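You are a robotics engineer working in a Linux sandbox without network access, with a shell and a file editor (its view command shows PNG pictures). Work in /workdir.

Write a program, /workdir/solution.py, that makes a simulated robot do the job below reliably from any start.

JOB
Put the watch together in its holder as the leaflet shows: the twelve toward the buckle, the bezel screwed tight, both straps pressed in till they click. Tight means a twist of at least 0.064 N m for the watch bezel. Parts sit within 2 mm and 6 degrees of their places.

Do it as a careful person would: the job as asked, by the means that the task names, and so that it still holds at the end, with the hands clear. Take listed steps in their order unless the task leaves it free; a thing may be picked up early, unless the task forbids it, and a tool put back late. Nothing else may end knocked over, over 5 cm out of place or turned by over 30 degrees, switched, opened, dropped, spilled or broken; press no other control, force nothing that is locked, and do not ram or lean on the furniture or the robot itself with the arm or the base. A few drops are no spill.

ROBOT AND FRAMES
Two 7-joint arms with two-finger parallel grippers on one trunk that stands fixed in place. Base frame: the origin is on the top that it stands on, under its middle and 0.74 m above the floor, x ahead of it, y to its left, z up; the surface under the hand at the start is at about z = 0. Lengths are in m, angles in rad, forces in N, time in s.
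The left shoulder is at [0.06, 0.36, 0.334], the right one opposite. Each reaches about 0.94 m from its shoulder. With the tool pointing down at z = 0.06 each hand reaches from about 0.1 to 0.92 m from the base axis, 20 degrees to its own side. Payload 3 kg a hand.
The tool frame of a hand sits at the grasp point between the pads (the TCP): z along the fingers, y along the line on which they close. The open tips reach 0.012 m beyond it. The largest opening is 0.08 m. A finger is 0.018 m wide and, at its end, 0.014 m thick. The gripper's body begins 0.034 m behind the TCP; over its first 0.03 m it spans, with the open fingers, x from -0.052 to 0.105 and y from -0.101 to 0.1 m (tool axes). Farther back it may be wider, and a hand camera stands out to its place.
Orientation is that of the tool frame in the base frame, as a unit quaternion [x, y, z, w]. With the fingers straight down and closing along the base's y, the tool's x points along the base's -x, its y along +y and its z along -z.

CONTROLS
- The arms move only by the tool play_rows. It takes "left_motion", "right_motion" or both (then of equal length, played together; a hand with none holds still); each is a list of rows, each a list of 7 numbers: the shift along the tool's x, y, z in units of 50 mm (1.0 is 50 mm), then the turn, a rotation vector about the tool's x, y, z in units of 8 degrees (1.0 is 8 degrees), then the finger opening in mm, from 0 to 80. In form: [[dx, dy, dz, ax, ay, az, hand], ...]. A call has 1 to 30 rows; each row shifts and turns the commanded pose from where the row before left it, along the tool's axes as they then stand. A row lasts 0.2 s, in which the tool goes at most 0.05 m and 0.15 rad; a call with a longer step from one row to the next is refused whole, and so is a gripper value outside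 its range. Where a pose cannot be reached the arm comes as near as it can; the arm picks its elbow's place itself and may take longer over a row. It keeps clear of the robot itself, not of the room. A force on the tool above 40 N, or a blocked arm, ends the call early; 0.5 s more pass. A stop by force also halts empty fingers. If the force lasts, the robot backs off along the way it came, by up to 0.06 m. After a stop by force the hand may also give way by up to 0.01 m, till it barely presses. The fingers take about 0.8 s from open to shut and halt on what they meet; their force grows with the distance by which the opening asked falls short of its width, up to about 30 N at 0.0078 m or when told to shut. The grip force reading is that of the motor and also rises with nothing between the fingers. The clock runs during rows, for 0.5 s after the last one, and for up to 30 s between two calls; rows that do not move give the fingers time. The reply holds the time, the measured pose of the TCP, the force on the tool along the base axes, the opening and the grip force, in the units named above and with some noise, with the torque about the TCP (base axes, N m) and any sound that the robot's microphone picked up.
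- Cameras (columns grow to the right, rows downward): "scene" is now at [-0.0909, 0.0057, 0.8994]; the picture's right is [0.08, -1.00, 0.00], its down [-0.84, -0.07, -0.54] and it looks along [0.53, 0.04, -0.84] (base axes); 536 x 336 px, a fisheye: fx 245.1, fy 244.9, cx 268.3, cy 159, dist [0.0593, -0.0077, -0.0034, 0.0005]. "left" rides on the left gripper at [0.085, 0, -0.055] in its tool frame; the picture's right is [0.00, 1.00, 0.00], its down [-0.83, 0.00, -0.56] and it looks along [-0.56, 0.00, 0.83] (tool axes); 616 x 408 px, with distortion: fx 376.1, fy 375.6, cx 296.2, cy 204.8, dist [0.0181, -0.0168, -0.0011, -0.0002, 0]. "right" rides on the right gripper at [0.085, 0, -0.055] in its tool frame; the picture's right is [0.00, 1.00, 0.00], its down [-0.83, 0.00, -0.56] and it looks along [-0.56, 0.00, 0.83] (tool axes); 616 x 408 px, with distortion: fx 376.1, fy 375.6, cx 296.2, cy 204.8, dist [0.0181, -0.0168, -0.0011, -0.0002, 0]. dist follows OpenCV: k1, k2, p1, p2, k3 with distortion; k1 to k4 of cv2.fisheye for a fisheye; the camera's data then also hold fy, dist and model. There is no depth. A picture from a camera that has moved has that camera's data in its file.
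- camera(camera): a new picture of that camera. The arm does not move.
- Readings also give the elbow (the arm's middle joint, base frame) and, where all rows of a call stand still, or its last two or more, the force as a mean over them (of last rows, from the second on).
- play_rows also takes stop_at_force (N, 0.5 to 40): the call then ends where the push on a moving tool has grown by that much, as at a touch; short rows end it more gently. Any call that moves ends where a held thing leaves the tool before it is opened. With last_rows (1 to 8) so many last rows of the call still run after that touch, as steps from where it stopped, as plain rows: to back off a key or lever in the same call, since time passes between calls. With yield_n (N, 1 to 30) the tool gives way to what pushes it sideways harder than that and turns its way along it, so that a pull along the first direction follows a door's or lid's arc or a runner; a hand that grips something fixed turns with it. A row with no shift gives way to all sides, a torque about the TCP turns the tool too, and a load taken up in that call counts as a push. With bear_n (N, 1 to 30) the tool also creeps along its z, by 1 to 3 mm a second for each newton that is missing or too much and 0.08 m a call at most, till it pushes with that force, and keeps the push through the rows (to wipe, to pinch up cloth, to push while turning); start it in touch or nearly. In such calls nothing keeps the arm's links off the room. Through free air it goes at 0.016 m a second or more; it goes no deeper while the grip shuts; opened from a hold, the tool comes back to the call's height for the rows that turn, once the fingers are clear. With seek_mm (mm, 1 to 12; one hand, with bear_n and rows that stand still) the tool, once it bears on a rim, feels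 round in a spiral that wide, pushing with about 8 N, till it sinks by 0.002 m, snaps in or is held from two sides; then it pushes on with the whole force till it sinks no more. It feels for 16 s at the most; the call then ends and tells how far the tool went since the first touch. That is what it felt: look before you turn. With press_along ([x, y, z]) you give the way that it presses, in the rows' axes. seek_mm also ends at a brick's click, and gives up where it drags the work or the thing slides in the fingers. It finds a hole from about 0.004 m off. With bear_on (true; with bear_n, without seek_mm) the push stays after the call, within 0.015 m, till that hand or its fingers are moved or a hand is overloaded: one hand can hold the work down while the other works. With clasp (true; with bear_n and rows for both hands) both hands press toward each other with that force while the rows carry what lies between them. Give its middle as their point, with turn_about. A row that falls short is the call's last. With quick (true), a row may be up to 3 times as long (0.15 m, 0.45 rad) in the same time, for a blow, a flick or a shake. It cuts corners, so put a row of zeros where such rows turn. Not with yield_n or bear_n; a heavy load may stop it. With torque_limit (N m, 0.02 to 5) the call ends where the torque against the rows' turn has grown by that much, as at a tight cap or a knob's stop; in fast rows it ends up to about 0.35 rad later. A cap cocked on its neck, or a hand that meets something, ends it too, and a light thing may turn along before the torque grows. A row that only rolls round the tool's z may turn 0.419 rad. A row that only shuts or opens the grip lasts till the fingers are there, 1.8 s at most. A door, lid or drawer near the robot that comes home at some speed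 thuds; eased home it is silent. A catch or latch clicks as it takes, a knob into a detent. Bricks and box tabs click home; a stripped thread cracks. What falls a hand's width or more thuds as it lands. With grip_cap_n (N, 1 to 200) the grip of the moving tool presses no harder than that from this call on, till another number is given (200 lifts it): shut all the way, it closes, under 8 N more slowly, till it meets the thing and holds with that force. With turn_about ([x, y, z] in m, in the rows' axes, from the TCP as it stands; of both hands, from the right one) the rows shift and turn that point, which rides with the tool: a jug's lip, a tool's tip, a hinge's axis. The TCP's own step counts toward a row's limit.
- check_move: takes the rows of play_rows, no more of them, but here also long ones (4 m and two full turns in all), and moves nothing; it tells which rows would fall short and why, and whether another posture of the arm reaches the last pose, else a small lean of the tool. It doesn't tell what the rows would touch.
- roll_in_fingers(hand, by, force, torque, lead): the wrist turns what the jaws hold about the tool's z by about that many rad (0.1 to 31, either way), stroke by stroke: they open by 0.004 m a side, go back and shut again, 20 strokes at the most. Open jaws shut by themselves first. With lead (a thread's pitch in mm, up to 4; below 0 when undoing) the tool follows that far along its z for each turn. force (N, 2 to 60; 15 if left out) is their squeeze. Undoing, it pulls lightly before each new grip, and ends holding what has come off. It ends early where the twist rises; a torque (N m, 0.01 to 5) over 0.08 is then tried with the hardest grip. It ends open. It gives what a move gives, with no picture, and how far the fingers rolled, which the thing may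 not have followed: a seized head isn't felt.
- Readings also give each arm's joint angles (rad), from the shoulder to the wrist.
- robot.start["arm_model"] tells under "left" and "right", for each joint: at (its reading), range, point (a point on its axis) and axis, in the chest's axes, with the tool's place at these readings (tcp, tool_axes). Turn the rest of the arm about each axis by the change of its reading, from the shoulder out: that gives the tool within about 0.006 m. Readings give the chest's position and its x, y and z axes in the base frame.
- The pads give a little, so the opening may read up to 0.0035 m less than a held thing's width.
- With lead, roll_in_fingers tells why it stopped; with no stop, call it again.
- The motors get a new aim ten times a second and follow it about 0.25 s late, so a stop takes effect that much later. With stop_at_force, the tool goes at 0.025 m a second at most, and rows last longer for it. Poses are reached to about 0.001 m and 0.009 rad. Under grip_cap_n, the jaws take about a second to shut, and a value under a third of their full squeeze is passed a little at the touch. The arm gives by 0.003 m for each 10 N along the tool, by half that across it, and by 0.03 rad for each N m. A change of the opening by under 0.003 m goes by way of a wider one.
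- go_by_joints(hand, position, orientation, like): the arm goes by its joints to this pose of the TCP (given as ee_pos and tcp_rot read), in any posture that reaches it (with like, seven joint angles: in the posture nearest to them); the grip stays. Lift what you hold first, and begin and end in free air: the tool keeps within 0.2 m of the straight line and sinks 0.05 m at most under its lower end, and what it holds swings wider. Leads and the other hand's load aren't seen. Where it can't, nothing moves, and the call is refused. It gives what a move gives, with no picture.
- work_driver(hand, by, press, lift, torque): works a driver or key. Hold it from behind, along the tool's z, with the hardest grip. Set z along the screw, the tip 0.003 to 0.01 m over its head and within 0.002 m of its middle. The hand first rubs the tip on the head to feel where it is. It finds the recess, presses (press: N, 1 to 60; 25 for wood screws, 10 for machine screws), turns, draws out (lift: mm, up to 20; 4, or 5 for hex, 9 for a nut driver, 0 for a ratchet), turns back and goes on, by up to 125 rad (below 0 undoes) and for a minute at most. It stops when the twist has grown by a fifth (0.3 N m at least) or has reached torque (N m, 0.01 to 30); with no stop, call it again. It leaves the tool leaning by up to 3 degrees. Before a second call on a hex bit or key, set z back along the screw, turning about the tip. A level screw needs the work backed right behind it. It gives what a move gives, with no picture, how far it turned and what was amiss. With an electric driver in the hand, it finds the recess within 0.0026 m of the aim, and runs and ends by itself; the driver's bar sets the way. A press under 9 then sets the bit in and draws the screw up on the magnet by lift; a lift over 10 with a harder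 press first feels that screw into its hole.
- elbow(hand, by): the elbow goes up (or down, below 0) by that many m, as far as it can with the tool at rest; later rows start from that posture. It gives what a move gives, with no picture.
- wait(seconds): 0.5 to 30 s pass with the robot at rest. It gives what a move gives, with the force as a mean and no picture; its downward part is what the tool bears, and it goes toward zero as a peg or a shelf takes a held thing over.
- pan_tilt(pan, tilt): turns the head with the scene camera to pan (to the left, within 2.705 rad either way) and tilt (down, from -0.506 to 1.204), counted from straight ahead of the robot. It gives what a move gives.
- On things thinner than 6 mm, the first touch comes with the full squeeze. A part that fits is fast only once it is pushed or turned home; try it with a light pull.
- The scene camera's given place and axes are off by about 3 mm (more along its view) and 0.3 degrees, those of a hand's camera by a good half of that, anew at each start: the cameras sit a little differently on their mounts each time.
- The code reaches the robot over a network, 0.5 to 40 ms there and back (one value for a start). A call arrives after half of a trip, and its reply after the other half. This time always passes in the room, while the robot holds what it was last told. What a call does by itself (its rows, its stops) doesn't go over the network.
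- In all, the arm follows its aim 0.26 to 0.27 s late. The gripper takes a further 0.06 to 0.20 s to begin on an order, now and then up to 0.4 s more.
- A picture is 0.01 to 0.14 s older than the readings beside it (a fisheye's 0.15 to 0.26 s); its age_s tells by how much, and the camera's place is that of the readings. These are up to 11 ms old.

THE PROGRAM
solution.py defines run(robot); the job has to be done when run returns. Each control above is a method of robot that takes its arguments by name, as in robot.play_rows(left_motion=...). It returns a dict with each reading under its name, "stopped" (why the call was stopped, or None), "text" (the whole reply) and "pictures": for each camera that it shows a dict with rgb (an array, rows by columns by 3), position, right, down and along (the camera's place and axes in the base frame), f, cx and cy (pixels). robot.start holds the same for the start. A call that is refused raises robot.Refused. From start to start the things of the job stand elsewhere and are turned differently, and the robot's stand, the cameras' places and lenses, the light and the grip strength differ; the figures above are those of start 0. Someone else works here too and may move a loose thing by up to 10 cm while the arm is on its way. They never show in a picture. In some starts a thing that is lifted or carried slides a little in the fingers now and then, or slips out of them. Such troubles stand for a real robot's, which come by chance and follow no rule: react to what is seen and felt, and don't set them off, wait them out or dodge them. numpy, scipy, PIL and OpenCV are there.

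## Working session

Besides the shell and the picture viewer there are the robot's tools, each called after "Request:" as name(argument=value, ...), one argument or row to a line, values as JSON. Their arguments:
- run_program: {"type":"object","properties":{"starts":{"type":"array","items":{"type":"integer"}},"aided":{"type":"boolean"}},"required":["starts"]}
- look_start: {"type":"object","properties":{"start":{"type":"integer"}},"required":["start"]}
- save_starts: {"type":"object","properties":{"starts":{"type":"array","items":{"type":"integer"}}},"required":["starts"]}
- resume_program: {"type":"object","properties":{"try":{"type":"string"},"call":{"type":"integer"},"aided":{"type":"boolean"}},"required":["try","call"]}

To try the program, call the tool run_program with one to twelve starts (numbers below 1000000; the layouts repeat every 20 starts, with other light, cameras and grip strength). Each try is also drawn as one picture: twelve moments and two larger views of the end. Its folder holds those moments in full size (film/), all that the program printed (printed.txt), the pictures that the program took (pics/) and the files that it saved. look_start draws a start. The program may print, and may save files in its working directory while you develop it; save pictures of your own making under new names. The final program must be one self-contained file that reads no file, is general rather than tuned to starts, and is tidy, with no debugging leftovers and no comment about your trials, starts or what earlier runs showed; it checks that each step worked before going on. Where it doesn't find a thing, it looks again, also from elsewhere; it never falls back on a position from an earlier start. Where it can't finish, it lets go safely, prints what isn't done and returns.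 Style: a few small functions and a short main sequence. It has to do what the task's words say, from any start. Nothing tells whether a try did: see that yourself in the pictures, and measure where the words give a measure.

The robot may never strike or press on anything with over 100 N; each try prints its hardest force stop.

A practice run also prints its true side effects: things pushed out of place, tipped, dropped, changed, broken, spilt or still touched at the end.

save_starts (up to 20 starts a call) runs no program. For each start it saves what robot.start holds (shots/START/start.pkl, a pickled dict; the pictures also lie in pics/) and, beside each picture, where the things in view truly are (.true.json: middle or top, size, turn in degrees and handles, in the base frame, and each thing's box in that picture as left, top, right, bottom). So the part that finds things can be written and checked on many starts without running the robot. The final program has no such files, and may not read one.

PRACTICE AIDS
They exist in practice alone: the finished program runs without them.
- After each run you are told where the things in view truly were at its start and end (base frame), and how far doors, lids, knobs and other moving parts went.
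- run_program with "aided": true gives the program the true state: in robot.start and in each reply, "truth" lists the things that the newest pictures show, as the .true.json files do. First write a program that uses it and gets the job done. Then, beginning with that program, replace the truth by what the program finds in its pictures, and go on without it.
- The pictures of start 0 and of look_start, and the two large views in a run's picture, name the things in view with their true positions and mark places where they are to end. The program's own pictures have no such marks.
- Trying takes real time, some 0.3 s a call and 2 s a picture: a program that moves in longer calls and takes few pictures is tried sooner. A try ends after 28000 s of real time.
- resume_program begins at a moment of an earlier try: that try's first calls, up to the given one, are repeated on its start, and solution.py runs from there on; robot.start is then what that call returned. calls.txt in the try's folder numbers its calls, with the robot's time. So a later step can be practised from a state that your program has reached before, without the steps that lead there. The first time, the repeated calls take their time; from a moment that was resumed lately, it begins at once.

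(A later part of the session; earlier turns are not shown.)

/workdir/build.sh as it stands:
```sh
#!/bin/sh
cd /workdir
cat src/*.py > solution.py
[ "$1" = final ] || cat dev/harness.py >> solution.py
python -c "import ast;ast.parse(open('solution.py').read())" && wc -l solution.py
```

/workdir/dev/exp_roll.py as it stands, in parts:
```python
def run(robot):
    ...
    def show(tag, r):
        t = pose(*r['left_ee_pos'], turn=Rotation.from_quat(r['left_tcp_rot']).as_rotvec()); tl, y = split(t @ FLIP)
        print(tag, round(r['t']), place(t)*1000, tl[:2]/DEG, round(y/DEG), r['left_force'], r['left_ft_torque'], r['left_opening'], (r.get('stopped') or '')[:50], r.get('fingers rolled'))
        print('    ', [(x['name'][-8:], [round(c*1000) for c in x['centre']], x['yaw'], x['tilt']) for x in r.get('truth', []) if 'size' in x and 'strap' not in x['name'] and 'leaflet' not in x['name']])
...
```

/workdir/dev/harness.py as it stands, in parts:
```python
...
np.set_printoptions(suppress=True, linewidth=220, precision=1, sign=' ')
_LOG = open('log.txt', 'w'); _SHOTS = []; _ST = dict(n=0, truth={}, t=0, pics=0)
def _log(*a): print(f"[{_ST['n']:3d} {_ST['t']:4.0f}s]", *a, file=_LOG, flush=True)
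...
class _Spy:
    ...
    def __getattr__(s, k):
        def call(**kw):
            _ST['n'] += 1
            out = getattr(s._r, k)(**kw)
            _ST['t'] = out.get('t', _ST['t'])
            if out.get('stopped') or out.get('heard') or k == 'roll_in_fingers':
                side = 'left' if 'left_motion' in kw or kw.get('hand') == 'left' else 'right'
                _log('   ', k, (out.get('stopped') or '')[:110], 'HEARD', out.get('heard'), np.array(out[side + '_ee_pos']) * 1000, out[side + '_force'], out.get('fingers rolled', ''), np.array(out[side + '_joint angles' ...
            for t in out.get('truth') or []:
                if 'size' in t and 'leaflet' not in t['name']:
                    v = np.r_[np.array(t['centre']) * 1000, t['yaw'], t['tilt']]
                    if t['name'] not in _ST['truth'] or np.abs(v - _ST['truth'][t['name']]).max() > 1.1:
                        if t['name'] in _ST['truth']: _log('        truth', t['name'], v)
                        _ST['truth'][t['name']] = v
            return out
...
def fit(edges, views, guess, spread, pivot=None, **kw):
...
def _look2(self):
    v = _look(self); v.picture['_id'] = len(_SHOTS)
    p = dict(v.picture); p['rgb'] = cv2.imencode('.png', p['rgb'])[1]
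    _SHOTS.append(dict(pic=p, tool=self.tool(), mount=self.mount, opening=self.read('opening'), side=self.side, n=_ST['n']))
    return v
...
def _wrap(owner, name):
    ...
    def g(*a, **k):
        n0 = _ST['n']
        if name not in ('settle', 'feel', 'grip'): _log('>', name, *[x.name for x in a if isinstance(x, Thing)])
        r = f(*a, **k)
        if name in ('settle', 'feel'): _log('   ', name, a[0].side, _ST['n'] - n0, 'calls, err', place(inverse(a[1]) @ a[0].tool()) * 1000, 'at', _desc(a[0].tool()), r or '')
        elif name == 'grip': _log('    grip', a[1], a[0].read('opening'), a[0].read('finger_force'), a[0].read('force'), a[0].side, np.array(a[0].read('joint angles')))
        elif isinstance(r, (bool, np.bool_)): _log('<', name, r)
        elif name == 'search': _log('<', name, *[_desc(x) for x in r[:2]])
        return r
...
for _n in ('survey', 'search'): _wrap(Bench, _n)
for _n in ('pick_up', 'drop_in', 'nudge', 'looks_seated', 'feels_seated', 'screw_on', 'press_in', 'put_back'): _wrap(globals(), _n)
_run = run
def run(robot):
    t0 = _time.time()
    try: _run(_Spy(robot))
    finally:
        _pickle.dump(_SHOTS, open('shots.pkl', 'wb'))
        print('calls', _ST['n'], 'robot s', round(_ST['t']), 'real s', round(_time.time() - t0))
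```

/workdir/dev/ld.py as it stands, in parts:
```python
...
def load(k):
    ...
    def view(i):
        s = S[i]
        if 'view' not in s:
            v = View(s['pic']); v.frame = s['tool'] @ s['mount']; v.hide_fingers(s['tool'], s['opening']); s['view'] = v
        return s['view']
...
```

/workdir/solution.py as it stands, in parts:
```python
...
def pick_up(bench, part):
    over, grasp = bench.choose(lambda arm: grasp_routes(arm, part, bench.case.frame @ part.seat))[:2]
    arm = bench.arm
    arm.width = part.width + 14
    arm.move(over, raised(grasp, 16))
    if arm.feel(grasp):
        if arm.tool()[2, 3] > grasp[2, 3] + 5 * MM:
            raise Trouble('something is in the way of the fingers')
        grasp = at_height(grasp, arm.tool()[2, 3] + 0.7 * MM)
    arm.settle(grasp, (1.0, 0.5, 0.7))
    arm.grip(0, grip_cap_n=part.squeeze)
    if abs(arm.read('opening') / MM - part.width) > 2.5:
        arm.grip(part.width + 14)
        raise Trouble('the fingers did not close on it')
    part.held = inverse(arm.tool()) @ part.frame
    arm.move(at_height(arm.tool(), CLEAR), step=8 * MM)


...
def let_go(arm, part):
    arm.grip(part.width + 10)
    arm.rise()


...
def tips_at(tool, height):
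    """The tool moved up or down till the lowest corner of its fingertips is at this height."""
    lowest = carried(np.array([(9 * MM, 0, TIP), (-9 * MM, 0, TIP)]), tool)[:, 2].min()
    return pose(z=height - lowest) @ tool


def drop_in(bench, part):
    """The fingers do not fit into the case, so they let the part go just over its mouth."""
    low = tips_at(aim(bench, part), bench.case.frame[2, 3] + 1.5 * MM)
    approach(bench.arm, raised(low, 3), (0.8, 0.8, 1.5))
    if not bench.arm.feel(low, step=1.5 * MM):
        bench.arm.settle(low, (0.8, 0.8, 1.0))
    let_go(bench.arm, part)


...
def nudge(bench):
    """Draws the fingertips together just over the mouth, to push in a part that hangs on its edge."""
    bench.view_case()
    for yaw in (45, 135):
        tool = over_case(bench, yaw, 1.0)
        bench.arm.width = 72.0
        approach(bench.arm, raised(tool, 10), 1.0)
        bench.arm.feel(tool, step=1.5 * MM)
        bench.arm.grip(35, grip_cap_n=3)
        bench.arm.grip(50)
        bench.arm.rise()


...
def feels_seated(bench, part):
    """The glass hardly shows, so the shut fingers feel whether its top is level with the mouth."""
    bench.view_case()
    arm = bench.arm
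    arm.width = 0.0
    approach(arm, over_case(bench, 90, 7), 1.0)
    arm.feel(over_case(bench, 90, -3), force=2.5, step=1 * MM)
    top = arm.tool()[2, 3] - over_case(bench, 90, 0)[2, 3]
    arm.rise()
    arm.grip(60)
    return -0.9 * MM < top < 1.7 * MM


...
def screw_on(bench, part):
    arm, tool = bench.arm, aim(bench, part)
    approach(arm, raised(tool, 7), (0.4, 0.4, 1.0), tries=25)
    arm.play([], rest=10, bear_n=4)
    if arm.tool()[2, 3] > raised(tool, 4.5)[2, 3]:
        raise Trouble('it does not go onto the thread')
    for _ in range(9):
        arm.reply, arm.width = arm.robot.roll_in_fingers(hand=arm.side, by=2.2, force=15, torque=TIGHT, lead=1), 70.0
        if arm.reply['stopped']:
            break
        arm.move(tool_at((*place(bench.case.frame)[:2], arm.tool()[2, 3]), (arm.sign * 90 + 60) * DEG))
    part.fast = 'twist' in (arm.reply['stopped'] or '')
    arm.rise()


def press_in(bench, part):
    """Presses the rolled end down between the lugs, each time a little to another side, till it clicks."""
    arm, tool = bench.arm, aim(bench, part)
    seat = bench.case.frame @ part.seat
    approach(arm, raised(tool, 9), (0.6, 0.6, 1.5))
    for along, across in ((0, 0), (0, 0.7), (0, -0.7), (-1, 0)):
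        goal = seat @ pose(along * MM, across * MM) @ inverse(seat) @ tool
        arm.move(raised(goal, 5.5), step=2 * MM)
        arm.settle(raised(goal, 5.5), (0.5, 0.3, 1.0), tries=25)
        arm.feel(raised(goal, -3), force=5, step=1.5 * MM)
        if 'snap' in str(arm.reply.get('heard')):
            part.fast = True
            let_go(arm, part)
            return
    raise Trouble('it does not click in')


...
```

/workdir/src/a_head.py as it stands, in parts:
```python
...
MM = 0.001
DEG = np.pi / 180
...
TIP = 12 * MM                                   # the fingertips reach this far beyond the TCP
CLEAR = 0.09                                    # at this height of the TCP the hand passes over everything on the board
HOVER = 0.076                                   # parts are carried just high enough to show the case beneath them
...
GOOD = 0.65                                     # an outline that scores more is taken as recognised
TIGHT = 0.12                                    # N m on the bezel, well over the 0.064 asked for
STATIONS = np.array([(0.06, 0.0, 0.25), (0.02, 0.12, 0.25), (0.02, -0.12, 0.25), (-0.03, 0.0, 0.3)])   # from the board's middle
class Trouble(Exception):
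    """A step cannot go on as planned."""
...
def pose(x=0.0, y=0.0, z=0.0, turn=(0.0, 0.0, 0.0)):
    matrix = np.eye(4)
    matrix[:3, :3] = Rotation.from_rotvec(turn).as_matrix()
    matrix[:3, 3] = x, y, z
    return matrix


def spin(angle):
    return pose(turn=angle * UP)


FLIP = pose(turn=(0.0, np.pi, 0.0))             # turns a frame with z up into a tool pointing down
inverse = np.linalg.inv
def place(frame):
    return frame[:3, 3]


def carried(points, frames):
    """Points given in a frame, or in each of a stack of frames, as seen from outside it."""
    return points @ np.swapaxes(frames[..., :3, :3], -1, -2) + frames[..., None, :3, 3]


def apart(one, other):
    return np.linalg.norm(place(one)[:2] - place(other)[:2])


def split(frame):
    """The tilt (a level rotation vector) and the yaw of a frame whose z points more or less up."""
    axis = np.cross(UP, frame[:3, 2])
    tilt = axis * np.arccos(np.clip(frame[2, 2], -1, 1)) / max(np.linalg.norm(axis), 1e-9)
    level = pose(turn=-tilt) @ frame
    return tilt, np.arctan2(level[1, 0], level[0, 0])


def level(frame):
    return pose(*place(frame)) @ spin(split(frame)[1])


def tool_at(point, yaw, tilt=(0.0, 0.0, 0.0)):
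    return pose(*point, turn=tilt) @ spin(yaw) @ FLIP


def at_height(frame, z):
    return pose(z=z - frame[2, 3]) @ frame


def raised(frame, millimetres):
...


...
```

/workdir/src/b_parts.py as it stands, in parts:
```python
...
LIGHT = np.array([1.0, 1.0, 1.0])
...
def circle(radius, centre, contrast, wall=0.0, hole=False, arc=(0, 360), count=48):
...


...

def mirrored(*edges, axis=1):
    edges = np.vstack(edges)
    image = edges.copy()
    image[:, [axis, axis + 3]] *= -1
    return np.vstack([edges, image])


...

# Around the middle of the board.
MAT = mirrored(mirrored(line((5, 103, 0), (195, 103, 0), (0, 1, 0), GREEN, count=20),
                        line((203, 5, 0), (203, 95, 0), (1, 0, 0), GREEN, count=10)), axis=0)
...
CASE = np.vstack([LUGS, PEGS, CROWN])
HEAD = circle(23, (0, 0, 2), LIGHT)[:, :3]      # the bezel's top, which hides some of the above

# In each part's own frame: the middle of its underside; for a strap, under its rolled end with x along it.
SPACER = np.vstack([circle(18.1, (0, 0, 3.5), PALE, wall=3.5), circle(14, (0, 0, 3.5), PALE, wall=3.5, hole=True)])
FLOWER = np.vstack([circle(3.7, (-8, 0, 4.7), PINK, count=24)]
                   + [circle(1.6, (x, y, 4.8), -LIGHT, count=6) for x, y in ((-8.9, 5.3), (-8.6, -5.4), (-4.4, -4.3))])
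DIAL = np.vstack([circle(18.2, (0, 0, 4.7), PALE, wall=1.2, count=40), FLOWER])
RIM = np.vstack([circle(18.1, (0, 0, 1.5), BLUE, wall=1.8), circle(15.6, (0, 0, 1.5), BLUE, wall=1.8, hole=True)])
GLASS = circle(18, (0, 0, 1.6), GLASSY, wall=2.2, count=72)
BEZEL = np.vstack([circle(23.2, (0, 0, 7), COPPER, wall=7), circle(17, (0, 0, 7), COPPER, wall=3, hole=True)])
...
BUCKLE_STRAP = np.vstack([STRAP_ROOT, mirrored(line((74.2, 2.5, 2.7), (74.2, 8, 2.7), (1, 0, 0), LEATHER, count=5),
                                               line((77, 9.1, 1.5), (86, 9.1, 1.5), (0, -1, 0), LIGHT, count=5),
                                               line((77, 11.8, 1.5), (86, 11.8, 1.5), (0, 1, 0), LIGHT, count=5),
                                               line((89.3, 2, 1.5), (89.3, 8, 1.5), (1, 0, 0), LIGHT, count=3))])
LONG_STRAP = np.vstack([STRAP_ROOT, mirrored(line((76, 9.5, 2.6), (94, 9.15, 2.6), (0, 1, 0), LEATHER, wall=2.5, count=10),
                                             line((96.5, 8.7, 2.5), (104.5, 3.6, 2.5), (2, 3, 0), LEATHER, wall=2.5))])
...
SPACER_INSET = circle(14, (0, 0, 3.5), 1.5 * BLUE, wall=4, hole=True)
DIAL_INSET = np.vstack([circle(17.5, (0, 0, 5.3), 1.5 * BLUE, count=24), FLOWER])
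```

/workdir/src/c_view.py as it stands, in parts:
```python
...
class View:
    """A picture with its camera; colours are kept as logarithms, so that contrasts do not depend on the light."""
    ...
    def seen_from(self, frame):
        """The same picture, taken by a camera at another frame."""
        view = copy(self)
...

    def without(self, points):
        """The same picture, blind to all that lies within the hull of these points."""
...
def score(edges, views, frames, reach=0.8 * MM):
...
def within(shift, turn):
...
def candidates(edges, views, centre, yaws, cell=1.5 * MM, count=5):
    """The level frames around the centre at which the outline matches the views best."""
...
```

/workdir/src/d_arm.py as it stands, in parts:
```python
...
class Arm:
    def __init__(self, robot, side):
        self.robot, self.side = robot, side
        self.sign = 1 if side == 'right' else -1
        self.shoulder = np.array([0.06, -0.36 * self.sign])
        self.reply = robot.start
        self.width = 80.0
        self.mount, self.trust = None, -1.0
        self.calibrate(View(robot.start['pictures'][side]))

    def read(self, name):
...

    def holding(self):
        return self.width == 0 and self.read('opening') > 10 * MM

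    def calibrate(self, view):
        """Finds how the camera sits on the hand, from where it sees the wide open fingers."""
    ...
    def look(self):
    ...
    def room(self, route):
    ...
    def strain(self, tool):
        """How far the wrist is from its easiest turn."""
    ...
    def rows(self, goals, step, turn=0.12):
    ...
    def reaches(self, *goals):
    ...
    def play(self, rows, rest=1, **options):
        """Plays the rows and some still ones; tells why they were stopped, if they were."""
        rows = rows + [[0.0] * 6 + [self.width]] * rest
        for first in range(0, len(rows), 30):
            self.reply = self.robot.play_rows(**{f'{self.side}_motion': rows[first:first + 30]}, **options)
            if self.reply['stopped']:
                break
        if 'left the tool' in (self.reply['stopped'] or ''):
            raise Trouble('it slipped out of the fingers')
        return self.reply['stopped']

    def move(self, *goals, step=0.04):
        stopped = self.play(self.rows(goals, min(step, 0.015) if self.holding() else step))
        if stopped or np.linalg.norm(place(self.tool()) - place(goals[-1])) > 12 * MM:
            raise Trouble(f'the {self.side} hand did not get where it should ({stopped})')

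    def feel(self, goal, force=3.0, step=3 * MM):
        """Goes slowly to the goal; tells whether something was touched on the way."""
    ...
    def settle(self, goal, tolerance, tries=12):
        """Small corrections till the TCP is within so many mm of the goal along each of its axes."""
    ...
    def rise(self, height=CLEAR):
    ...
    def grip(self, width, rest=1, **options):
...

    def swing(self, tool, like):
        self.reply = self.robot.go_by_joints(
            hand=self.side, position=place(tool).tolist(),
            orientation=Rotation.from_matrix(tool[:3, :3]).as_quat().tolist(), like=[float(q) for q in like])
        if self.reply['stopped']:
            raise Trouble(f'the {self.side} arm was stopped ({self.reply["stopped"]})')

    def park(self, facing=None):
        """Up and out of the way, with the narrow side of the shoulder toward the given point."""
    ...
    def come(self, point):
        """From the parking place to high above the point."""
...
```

```bash
cd /workdir; cp -r src dev/src_v1
python - <<'EOF'
import re
def sub(path, old, new, count=1):
    s = open(path).read(); assert old in s, (path, old); open(path, 'w').write(s.replace(old, new, count))

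# ---- arms
p = 'src/d_arm.py'
sub(p, """        self.width = 80.0
        self.mount""", """        self.width = 80.0               # mm, the opening asked for
        self.load = None                # the part that it carries
        self.clicks = 0                 # heard so far
        self.mount""")
sub(p, """    def holding(self):
        return self.width == 0 and self.read('opening') > 10 * MM

""", "")
sub(p, """            if self.reply['stopped']:
                break
        if 'left the tool' in (self.reply['stopped'] or ''):
            raise Trouble('it slipped out of the fingers')
        return self.reply['stopped']
""", """            self.clicks += 'snap' in str(self.reply.get('heard'))
            if self.reply['stopped']:
                break
        if self.load and ('left the tool' in str(self.reply['stopped']) or self.read('opening') < 10 * MM):
            self.let_go()
            raise Trouble('it slipped out of the fingers')
        return self.reply['stopped']
""")
sub(p, "min(step, 0.015) if self.holding() else step", "min(step, 0.015) if self.load else step")
sub(p, """    def swing(self""", """    def let_go(self):
        part, self.load = self.load, None
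        part.frame = self.tool() @ part.held
        self.grip(part.width + 12)

    def swing(self""")
sub('src/b_parts.py', """HEAD = circle(23, (0, 0, 2), LIGHT)[:, :3]      # the bezel's top, which hides some of the above
""", """HEAD = circle(23, (0, 0, 2), LIGHT)[:, :3]      # the bezel's top, which hides some of the above
FLOOR = -33 * MM                                # the mat
HOLDER = np.vstack([flat_top((-31, 32), (-23, 25), -12), flat_top((-123, 99), (-6.5, 6.5), -10),
                    CASE[:, :3], circle(21, (0, 0, 0), LIGHT)[:, :3]])
""")
sub('src/b_parts.py', """def mirrored(""", """def flat_top(x, y, z):
    xs, ys = (np.linspace(low, high, int((high - low) / 4) + 1) for low, high in (x, y))
    return MM * np.array([(u, v, z) for u in xs for v in ys])


def mirrored(""")
EOF
cat > src/e_bench.py <<'EOF'


# ---------------------------------------------------------------- finding things

@dataclass(eq=False)
class Thing:
    name: str
    outline: np.ndarray
    inset: np.ndarray = None            # what shows of it in its seat
    seat: np.ndarray = None             # its place in the case's frame
    mount: Callable = None              # puts it there from the hand
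    check: Callable = None              # tells whether it is there
    mend: Callable = None               # sets it right without lifting it ...
    leeway: float = 0.0                 # ... if it lies within so many mm of its seat
    round: bool = False                 # it looks the same however it is turned
    grip: tuple = (0.0, 0.0, -4.0)      # where the fingertips hold it, mm in its own frame
    width: float = 36.0                 # mm between the fingers
    squeeze: float = 12.0               # N
    turns: tuple = tuple(range(0, 360, 15))     # of the hand on it, degrees
    leans: tuple = (0,)                 # of the hand back toward the robot, degrees, the best first
    frame: np.ndarray = None            # where it was last
    home: np.ndarray = None             # where it was seen first, in the case's frame
    held: np.ndarray = None             # how it lies in the tool's frame
    fast: bool = False                  # it was felt to be screwed or clicked home

    def points(self, frame):
        return carried(self.outline[:, :3], frame)

    def shows(self, view, leeway):
        """Whether one view bears out that the thing still is where it was, within so many mm."""
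        frame, quality = fit(self.outline, [view], self.frame, within((1, 1, 0), (0, 0, 0 if self.round else 1)), rounds=16)
        return quality > 0.4 and apart(frame, self.frame) < leeway * MM


class Bench:
    """The board with the case and the loose parts, one arm at work and the other one parked."""

    def __init__(self, robot, parts):
        self.robot, self.parts = robot, parts
        self.arm, self.idle = Arm(robot, 'right'), Arm(robot, 'left')
        self.case = Thing('case', CASE)
        self.middle = None
        self.views = []                 # the latest pictures
        self.bumps = []                 # points at which the fingertips met something unforeseen

    def seat(self, part):
        return self.case.frame @ part.seat

    def obstacles(self, part):
        """Points on top of all that may be in the way of the fingers: the holder, the stands and the other parts."""
        stands = [carried(other.outline[:, :3] * (1, 1, 0), self.case.frame @ other.home) for other in self.parts if other.home is not None]
        others = [other.points(other.frame) for other in self.parts if other is not part and other.frame is not None]
        return np.vstack([carried(HOLDER, self.case.frame), *stands, *others, *self.bumps])

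    def find_board(self):
        for pan, tilt in ((0.15, 1.15), (-0.3, 1.0), (0.6, 1.0), (0.0, 0.7)):
            self.robot.pan_tilt(pan=pan, tilt=tilt)
            views = [View(self.robot.camera(camera='scene')['pictures']['scene'])]
            frame = candidates(MAT, views, (0.35, 0.0), np.arange(0, 180, 10) * DEG, cell=4 * MM)[0]
            if score(MAT, views, frame[None], reach=6 * MM)[0] > 0.3:
                self.middle = place(at_height(frame, 0.0))
                return
        raise Trouble('the board is not in sight')

    def prepare(self):
        """Parks the arms, finds the board and takes stock of what lies on it."""
        self.arm.park()
        self.idle.park()
        self.find_board()
        self.arm.come(self.middle + STATIONS[0])
        views = self.survey(STATIONS[0])
        self.case.frame = next(iter(self.search(self.case, views)), None)
        self.view_case()
        for part in sorted(self.parts, key=lambda part: part.outline is GLASS):
            for frame in self.search(part, views)[:1]:
                part.frame, part.home = frame, inverse(self.case.frame) @ frame

    def choose(self, routes):
        """The first of routes(arm), lists of tool poses, that an arm can follow. The arms change over if the idle one does better."""
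        arms = [self.arm] if self.arm.load else [self.arm, self.idle]
        for arm in sorted(arms, key=lambda arm: -arm.room(routes(arm)[0])):
            options = routes(arm)
            if arm is self.idle:
                self.arm.park(facing=self.middle)
                self.arm, self.idle = self.idle, self.arm
                arm.come(self.middle + STATIONS[0])
            if arm.reaches(*options[0]):
                return options[0]
            self.idle.park(facing=place(options[0][0]))
            for route in options:
                if arm.reaches(*route):
                    return route
        raise Trouble('it is out of reach')

    def pictures(self, routes):
        self.arm.rise()
        self.views = []
        for tool in self.choose(routes):
            self.arm.move(tool)
            self.views.append(self.arm.look())
        return self.views

    def survey(self, station):
        """Two views from above that take in the whole board."""
        self.arm.rise(0.2)
        return self.pictures(lambda arm: [[tool_at(self.middle + station, arm.sign * yaw * DEG) @ pose(y=y) for y in (-0.06, 0.06)]
                                          for yaw in (180, 135, 90)])

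    def close_up(self, thing, frame):
        """Two near views of a thing, with the hand clear of the leaflet behind the board and whatever it holds kept level."""
        x, y, z = np.minimum(thing.points(frame).mean(axis=0), (1, 1, 0.04))

        def routes(arm):
            attitude = pose(*-place(arm.tool())) @ arm.tool() if arm.load else tool_at((0, 0, 0), arm.sign * 90 * DEG)
            centres = [pose(min(x + out, self.middle[0] + 0.025), y, z) @ spin(arm.sign * turn * DEG) @ attitude
                       for turn in (0, 45, -45, 90, -90) for out in (0.0, 0.03, 0.06)]
            return [[at_height(centre @ pose(-0.02, side, z - CLEAR), CLEAR) for side in (-0.05, 0.05)] for centre in centres]
        return self.pictures(routes)

    def search(self, thing, views):
        """Where the thing may be, the best match first. The case's mouth looks like a ring and any pale disc like the glass."""
        taken = [self.case.frame] if thing.mount is drop_in else []
        if thing.outline is GLASS:
            taken += [self.case.frame @ part.home for part in self.parts if part is not thing and part.home is not None]
        yaws = [split(self.case.frame)[1]] if thing.round else np.arange(0, 360, 10) * DEG
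        if thing is self.case and thing.frame is not None:
            yaws = split(thing.frame)[1] + np.arange(-60, 61, 10) * DEG
        fits = [fit(thing.outline, views, guess, within((2, 2, 4), (8, 8, 0 if thing.round else 6)), rounds=16, count=120)
                for guess in candidates(thing.outline, views, self.middle, yaws, count=8)]
        return [frame for frame, quality in sorted(fits, key=lambda found: -found[1])
                if quality > 0.35 and all(apart(frame, other) > 12 * MM for other in taken)]

    def confirm(self, thing, guess):
        """Looks closely whether the thing is there, and if so notes its exact frame."""
        views = self.close_up(thing, guess)
        upright = thing is self.case
        if upright:
            guess = level(guess)
            views = [view.without(carried(HEAD, guess)) for view in views]
        for shift, turn in ((2.5, 4), (7, 15)):
            tilt = 0 if upright else turn
            frame, quality = fit(thing.outline, views, guess, within(shift, (tilt, tilt, 0 if thing.round else turn)))
            if quality > GOOD:
                thing.frame = frame
                return True
        return False

    def guesses(self, thing):
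        """Where to look for a thing: where it was, then round about there, then from one station after the other."""
        if thing.frame is not None:
            yield thing.frame
            yield from self.search(thing, self.views)[:2]
        for station in STATIONS:
            yield from self.search(thing, self.survey(station))[:2]

    def locate(self, thing):
        tried = []
        for guess in self.guesses(thing):
            if all(np.linalg.norm(place(guess) - place(other)) > 5 * MM for other in tried):
                tried.append(guess)
                if self.confirm(thing, guess):
                    return True
        return False

    def view_case(self):
        if not self.locate(self.case):
            raise Trouble('the case is not in sight')
        return self.views
EOF
cat > src/f_steps.py <<'EOF'


# ---------------------------------------------------------------- picking up and carrying

def tips_at(tool, height):
    """The tool moved up or down till the lowest corner of its fingertips is at this height."""
    lowest = carried(np.array([(9 * MM, 0, TIP), (-9 * MM, 0, TIP)]), tool)[:, 2].min()
    return pose(z=height - lowest) @ tool


def clash(tool, opening, obstacles):
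    """By how many mm the open fingers would reach into the obstacles, or the gripper's body come down among them."""
    x, y, z = carried(obstacles, inverse(tool)).T / MM
    under = (np.abs(x) < 10.5) & (np.abs(np.abs(y) - opening / 2 - 7) < 8.5)
    return max((TIP / MM - z[under]).max(initial=0), 30 - carried(BODY, tool)[:, 2].min() / MM)


def grasp_routes(bench, arm, part):
    """Ways to take a part to its seat, the best first. The jaws close level, and share a tilt between picking and placing."""
    ways, obstacles = [], bench.obstacles(part)
    floor = bench.case.frame[2, 3] + FLOOR - 1 * MM
    for lean in part.leans:
        for turn in part.turns:
            hold = pose(*np.multiply(part.grip, MM)) @ spin(turn * DEG) @ FLIP
            axes = (part.frame @ hold)[:3, :3]
            hold = hold @ pose(turn=(-np.sign(axes[0, 1]) * lean * DEG, -np.arcsin(axes[2, 0]) / 2, 0)) @ pose(z=-TIP)
            pick, put = part.frame @ hold, bench.seat(part) @ hold
            pick = max(pick, tips_at(pick, floor), key=lambda tool: tool[2, 3])
            rank = (round(abs(axes[2, 1]) / 0.35), round(clash(pick, part.width + 14, obstacles) / 3), -lean,
                    arm.strain(pick) + arm.strain(put))
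            ways.append((rank, [at_height(pick, HOVER), pick, at_height(pick, HOVER), at_height(put, HOVER), put]))
    return [route for _, route in sorted(ways, key=lambda way: way[0])]


def pick_up(bench, part):
    over, grasp = bench.choose(lambda arm: grasp_routes(bench, arm, part))[:2]
    arm = bench.arm
    arm.width = part.width + 14
    arm.move(over)
    if not part.shows(arm.look(), leeway=2.5):
        raise Trouble('it is no longer there')
    if arm.feel(grasp):
        if arm.tool()[2, 3] > grasp[2, 3] + 7 * MM:
            bench.bumps.append(carried(MM * np.array([(0, side * (arm.width / 2 + 7), 12) for side in (-1, 1)]), arm.tool()))
            raise Trouble('something is in the way of the fingers')
        grasp = at_height(grasp, arm.tool()[2, 3] + 0.5 * MM)
    arm.settle(grasp, (1.0, 0.5, 0.7))
    arm.grip(0, grip_cap_n=part.squeeze)
    if abs(arm.read('opening') / MM - part.width) > 2:
        arm.grip(part.width + 14)
        raise Trouble('the fingers did not close on it')
    held = inverse(arm.tool()) @ part.frame
    part.held, arm.load = pose(y=-carried(MM * np.array([(*part.grip[:2], 1)]), held)[0, 1]) @ held, part
    if arm.feel(raised(arm.tool(), 10), force=5):
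        arm.let_go()
        raise Trouble('it is caught on something')


def aim(bench, part):
    """Carries the part over its seat; gives the tool pose that seats it, from a fresh look at the case and at the part in the fingers."""
    arm = bench.arm
    arm.rise(HOVER)
    arm.move(at_height(bench.seat(part) @ inverse(part.held), HOVER))
    views = [arm.look()]
    if not bench.case.shows(views[0].without(part.points(arm.tool() @ part.held)).without(carried(HEAD, bench.case.frame)), leeway=1.2):
        views = bench.view_case()
    views = [view.seen_from(arm.mount) for view in views]
    spread = within((2.5, 0.5, 2.5), (1.5, 6, 0 if part.round else 2))
    held, quality = fit(part.outline, views, part.held, spread, pivot=pose(z=0.8 * TIP))
    if quality > max(0.5, score(part.outline, views, part.held[None])[0] + (0.15 if part.round else 0)):
        part.held = held
    return bench.seat(part) @ inverse(part.held)


def approach(arm, tool, tolerance, tries=12):
    arm.move(at_height(tool, max(HOVER, tool[2, 3] + 6 * MM)), raised(tool, 6), step=0.02)
    arm.settle(raised(tool, 6), 1.2)
    arm.move(tool, step=2 * MM)
    arm.settle(tool, tolerance, tries)


def put_back(arm, part):
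    tool = part.frame @ inverse(part.held)
    arm.rise(HOVER)
    arm.move(at_height(tool, HOVER))
    arm.feel(tool)
    arm.let_go()


# ---------------------------------------------------------------- the parts that lie loose in the case

def drop_in(bench, part):
    """The fingers do not fit into the case, so they let the part go just over its mouth."""
    low = tips_at(aim(bench, part), bench.case.frame[2, 3] + 1.5 * MM)
    approach(bench.arm, raised(low, 3), (0.8, 0.8, 1.5))
    if not bench.arm.feel(low, step=1.5 * MM):
        bench.arm.settle(low, (0.8, 0.8, 1.0))
    bench.arm.let_go()


def over_case(bench, yaw, millimetres):
    return tips_at(tool_at(place(bench.case.frame), yaw * DEG), bench.case.frame[2, 3] + millimetres * MM)


def nudge(bench, part):
    """Draws the fingertips together just over the mouth, to push in a part that hangs on its edge."""
    bench.view_case()
    arm = bench.arm
    for yaw in (45, 135):
        tool = over_case(bench, arm.sign * yaw, 1.2)
        arm.width = 72.0
        approach(arm, raised(tool, 10), 1.0)
        if not arm.feel(tool, step=1.5 * MM):
            arm.settle(tool, (1.0, 1.0, 0.4))
        arm.grip(36, grip_cap_n=3)
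        arm.grip(50)
        arm.rise()


def looks_seated(bench, part):
    views = bench.view_case()
    frame, quality = fit(part.inset, views, bench.seat(part), within(0.7, (0, 0, 0 if part.round else 3)))
    error = inverse(bench.seat(part)) @ frame
    return quality > GOOD and np.linalg.norm(place(error)) < 2 * MM and abs(split(error)[1]) < 4 * DEG


def feels_seated(bench, part):
    """The glass hardly shows, so the shut fingers feel whether its top is level with the mouth."""
    bench.view_case()
    arm = bench.arm
    arm.width = 0.0
    flush = over_case(bench, arm.sign * 90, 0)
    approach(arm, raised(flush, 7), 1.0)
    arm.feel(raised(flush, -3), force=2.5, step=1 * MM)
    top = arm.tool()[2, 3] - flush[2, 3]
    arm.rise()
    arm.grip(60)
    return -0.9 * MM < top < 1.7 * MM


# ---------------------------------------------------------------- the bezel and the straps

def screw_on(bench, part):
    arm, tool = bench.arm, aim(bench, part)
    approach(arm, raised(tool, 7), (0.4, 0.4, 1.0), tries=25)
    arm.play([], rest=10, bear_n=4)
    if arm.tool()[2, 3] > raised(tool, 4.5)[2, 3]:
        raise Trouble('it does not go onto the thread')
    arm.let_go()
    tighten(bench, part)


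def tighten(bench, part):
    """Turns the bezel clockwise, stroke by stroke, till the wrist feels the twist; the light grip slides before the thread can strip."""
    bench.arm.rise(HOVER)
    start, end = bench.choose(lambda arm: [[over_case(bench, arm.sign * middle + yaw, -1) for yaw in (70, -70)] for middle in (90, 120, 150)])
    arm = bench.arm
    arm.width = part.width + 14
    approach(arm, raised(start, 8), 1.0)
    for _ in range(10):
        arm.move(start)
        arm.settle(start, (0.5, 0.4, 0.8))
        arm.grip(0, grip_cap_n=part.squeeze)
        if arm.play(arm.rows([pose(*place(arm.tool()) - place(end)) @ end], step=MM), torque_limit=TIGHT, bear_n=2):
            arm.play(arm.rows([arm.tool() @ spin(4 * DEG)], step=MM, turn=0.025), rest=3)
            part.fast = abs(arm.read('ft_torque')[2]) > TIGHT
        arm.grip(part.width + 14)
        if part.fast:
            return
    raise Trouble('it does not get tight')


def press_in(bench, part):
    """Presses the rolled end down between the lugs, each time a little to another side, till it clicks."""
    arm, tool = bench.arm, aim(bench, part)
    seat, clicks = bench.seat(part), arm.clicks
    approach(arm, raised(tool, 9), (0.6, 0.6, 1.5))
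    try:
        for along, across in ((0, 0), (0, 0.7), (0, -0.7), (-1, 0), (1, 0)):
            goal = seat @ pose(along * MM, across * MM) @ inverse(seat) @ tool
            arm.move(raised(goal, 5.5), step=2 * MM)
            arm.settle(raised(goal, 5.5), (0.5, 0.3, 1.0), tries=25)
            arm.feel(raised(goal, -3), force=5, step=1.5 * MM)
            if arm.clicks > clicks:
                return arm.let_go()
        raise Trouble('it does not click in')
    finally:
        part.fast = arm.clicks > clicks


def is_tight(bench, part):
    return part.fast and looks_seated(bench, part)


def is_clicked(bench, part):
    if not part.fast:
        return False
    frame, quality = fit(part.outline, bench.view_case(), bench.seat(part), within(1.0, 2))
    return quality > 0.5 and apart(frame, bench.seat(part)) < 4 * MM
EOF
cat > src/g_main.py <<'EOF'


# ---------------------------------------------------------------- the job

def watch_parts():
    """The parts in the order of the leaflet."""
    loose = dict(mount=drop_in, mend=nudge, leeway=12)
    strap = dict(mount=press_in, check=is_clicked, grip=(24, 0, -6), width=20, squeeze=20, turns=(0, 180), leans=(12, 8, 4, 0))
    lugs = pose(25 * MM, 0, -10 * MM)
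    return [
        Thing('spacer ring', SPACER, SPACER_INSET, pose(z=-9 * MM), check=looks_seated, round=True, **loose),
        Thing('movement', DIAL, DIAL_INSET, pose(z=-9 * MM), check=looks_seated, grip=(0, 0, 1), **loose),
        Thing('dial rim', RIM, RIM, pose(z=-4 * MM), check=looks_seated, round=True, **loose),
        Thing('glass', GLASS, None, pose(z=-2 * MM), check=feels_seated, round=True, **loose),
        Thing('bezel', BEZEL, BEZEL, pose(z=-5 * MM), screw_on, is_tight, tighten, leeway=1.5, round=True, grip=(0, 0, 3.3), width=47),
        Thing('buckle strap', BUCKLE_STRAP, None, lugs, **strap),
        Thing('long strap', LONG_STRAP, None, spin(np.pi) @ lugs, **strap)]


def attempt(bench, part):
    """One go at a part from wherever it is: in the hand, nearly in its seat, or somewhere on the board."""
    def nearly_seated():
        return part.frame is not None and apart(part.frame, bench.seat(part)) < part.leeway * MM

    if not bench.arm.load:
        if nearly_seated() or not bench.locate(part) or nearly_seated():
            part.frame = None
            if part.mend is None:
                raise Trouble('it is not in sight')
            return part.mend(bench, part)
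        pick_up(bench, part)
    part.mount(bench, part)


def assemble(bench, part):
    for _ in range(6):
        try:
            attempt(bench, part)
        except Trouble as trouble:
            print(f'{part.name}: {trouble}')
        bench.arm.rise(HOVER)
        if not bench.arm.load and part.check(bench, part):
            part.frame = bench.seat(part)
            return
    raise Trouble(f'the {part.name} could not be fitted')


def run(robot):
    parts = watch_parts()
    bench, undone = Bench(robot, parts), list(parts)
    try:
        bench.prepare()
        while undone:
            assemble(bench, undone[0])
            undone.pop(0)
        print('The watch is together.')
    except (Trouble, robot.Refused) as trouble:
        print(f'Stopped: {trouble}. Not done: {", ".join(part.name for part in undone)}.')
    try:
        if bench.arm.load:
            put_back(bench.arm, bench.arm.load)
        bench.arm.park()
    except (Trouble, robot.Refused) as trouble:
        print(f'The hand could not be drawn back: {trouble}.')
EOF
python - <<'EOF'
def sub(path, old, new, count=1):
    s = open(path).read(); assert old in s, (path, old); open(path, 'w').write(s.replace(old, new, count))
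sub('/workdir/src/b_parts.py', "\n# Around the middle of the board.", "BODY = MM * np.array([(-52, -30, -34), (-52, 30, -34), (105, 0, -34), (0, -100, -34), (0, 100, -34)])\n\n# Around the middle of the board.")
p='/workdir/dev/harness.py'
sub(p, "'looks_seated', 'feels_seated', 'screw_on', 'press_in', 'put_back')", "'looks_seated', 'feels_seated', 'screw_on', 'tighten', 'press_in', 'is_clicked', 'put_back')")
sub(p, "out[side + '_force'], out.get('fingers rolled', ''), np.array(out[side + '_joint angles']))", "out[side + '_force'], out[side + '_ft_torque'], out[side + '_opening'], np.array(out[side + '_joint angles']))")
sub(p, "a[0].read('force'), a[0].side,", "a[0].read('force'), a[0].read('ft_torque'), a[0].side,")
sub(p, "_SHOTS.append(dict(pic=p, tool=self.tool(),", "_SHOTS.append(dict(pic=p, load=self.load and self.load.name, held=self.load and self.load.held, truth=dict(_ST['truth_now']), tool=self.tool(),")
sub(p, "_ST = dict(n=0, truth={},", "_ST = dict(n=0, truth={}, truth_now={},")
sub(p, "                    if t['name'] not in _ST['truth'] or", "                    _ST['truth_now'][t['name']] = v\n                    if t['name'] not in _ST['truth'] or")
sub(p, "        print('calls',", "        print('last seen', *[f'{k}: {v}' for k, v in _ST['truth_now'].items()], sep='\\n   ', file=_LOG, flush=True)\n        print('calls',")
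EOF
./build.sh
```

```text
926 solution.py
```

```bash
cd /workdir; cat > dev/sub.py <<'EOF'
def sub(path, old, new, count=1):
    path = path if path.startswith('/') else '/workdir/' + path
    s = open(path).read(); assert old in s, (path, old); open(path, 'w').write(s.replace(old, new, count))
EOF
cd dev; python - <<'EOF'
from sub import sub
sub('src/f_steps.py', """    arm.grip(0, grip_cap_n=part.squeeze)
    if abs(arm.read('opening') / MM - part.width) > 2:
        arm.grip(part.width + 14)
        raise Trouble('the fingers did not close on it')
    held""", """    close_on(arm, part)
    held""")
sub('src/f_steps.py', """def pick_up(""", """def close_on(arm, part):
    arm.grip(0, grip_cap_n=part.squeeze)
    if abs(arm.read('opening') / MM - part.width) > 2:
        arm.grip(part.width + 14)
        raise Trouble('the fingers did not close on it')


def pick_up(""")
sub('src/f_steps.py', """        arm.grip(0, grip_cap_n=part.squeeze)
        if arm.play(""", """        close_on(arm, part)
        if arm.play(""")
sub('src/g_main.py', """            attempt(bench, part)
""", """            if not part.fast:
                attempt(bench, part)
""")
EOF
cd ..; ./build.sh
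```

```text
931 solution.py
```

Request:
run_program(
  starts=[21,22],
  aided=true,
)

```text
start 21: the program ran to its end; ended at 346 s after 266 calls; force stops 0; side effects: none; picture: runs/030_start21/film.png
truly, at the start (base frame, m): watch movement middle [0.303, 0.1, 0.026], turned -115.0 degrees; watch bezel middle [0.243, -0.168, 0.027], turned -90.0 degrees; buckle strap middle [0.367, -0.113, 0.024], turned -90.0 degrees; long watch strap middle [0.367, 0.111, 0.023], turned -90.0 degrees; watch leaflet middle [0.527, -0.091, 0.133], turned -89.0 degrees; pink polishing cloth middle [0.341, -0.484, 0.04]; cloth basket middle [0.423, -0.5, 0.04], turned -90.0 degrees; watch board middle [0.288, 0.0, 0.018], turned -90.0 degrees; purple display cloth middle [0.487, -0.548, 0.034]; open watch case middle [0.236, 0.0, 0.035], turned -90.0 degrees
truly, at the end (base frame, m): watch movement middle [0.238, -0.001, 0.034], turned -89.0 degrees; watch bezel middle [0.238, 0.0, 0.04], turned -91.0 degrees; buckle strap middle [0.38, -0.111, 0.018], turned -91.0 degrees; long watch strap middle [0.367, 0.111, 0.023], turned -90.0 degrees
buckle strap: it slipped out of the fingers
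buckle strap: something is in the way of the fingers
buckle strap: something is in the way of the fingers
buckle strap: something is in the way of the fingers
buckle strap: something is in the way of the fingers
buckle strap: something is in the way of the fingers
Stopped: the buckle strap could not be fitted. Not done: buckle strap, long strap.
calls 266 robot s 346 real s 581

start 22: the program ran to its end; ended at 486 s after 392 calls; force stops 0; side effects: none; picture: runs/030_start22/film.png
truly, at the start (base frame, m): watch movement middle [0.303, 0.1, 0.026], turned -115.0 degrees; watch bezel middle [0.243, -0.168, 0.027], turned -90.0 degrees; buckle strap middle [0.367, -0.113, 0.024], turned -90.0 degrees; long watch strap middle [0.367, 0.111, 0.023], turned -90.0 degrees; watch leaflet middle [0.54, 0.043, 0.133], turned -91.0 degrees; watch board middle [0.288, 0.0, 0.018], turned -90.0 degrees; open watch case middle [0.236, 0.0, 0.035], turned -90.0 degrees; cloth basket middle [0.423, -0.5, 0.04], turned -90.0 degrees; pink polishing cloth middle [0.341, -0.484, 0.04]; purple display cloth middle [0.487, -0.548, 0.034]
truly, at the end (base frame, m): watch bezel middle [0.238, 0.0, 0.04], turned -90.0 degrees; buckle strap middle [0.238, -0.07, 0.034], turned -90.0 degrees; long watch strap middle [0.395, 0.11, 0.011], turned -94.0 degrees
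long strap: it slipped out of the fingers
long strap: something is in the way of the fingers
long strap: something is in the way of the fingers
long strap: something is in the way of the fingers
long strap: something is in the way of the fingers
long strap: something is in the way of the fingers
Stopped: the long strap could not be fitted. Not done: long strap.
calls 392 robot s 486 real s 778
```

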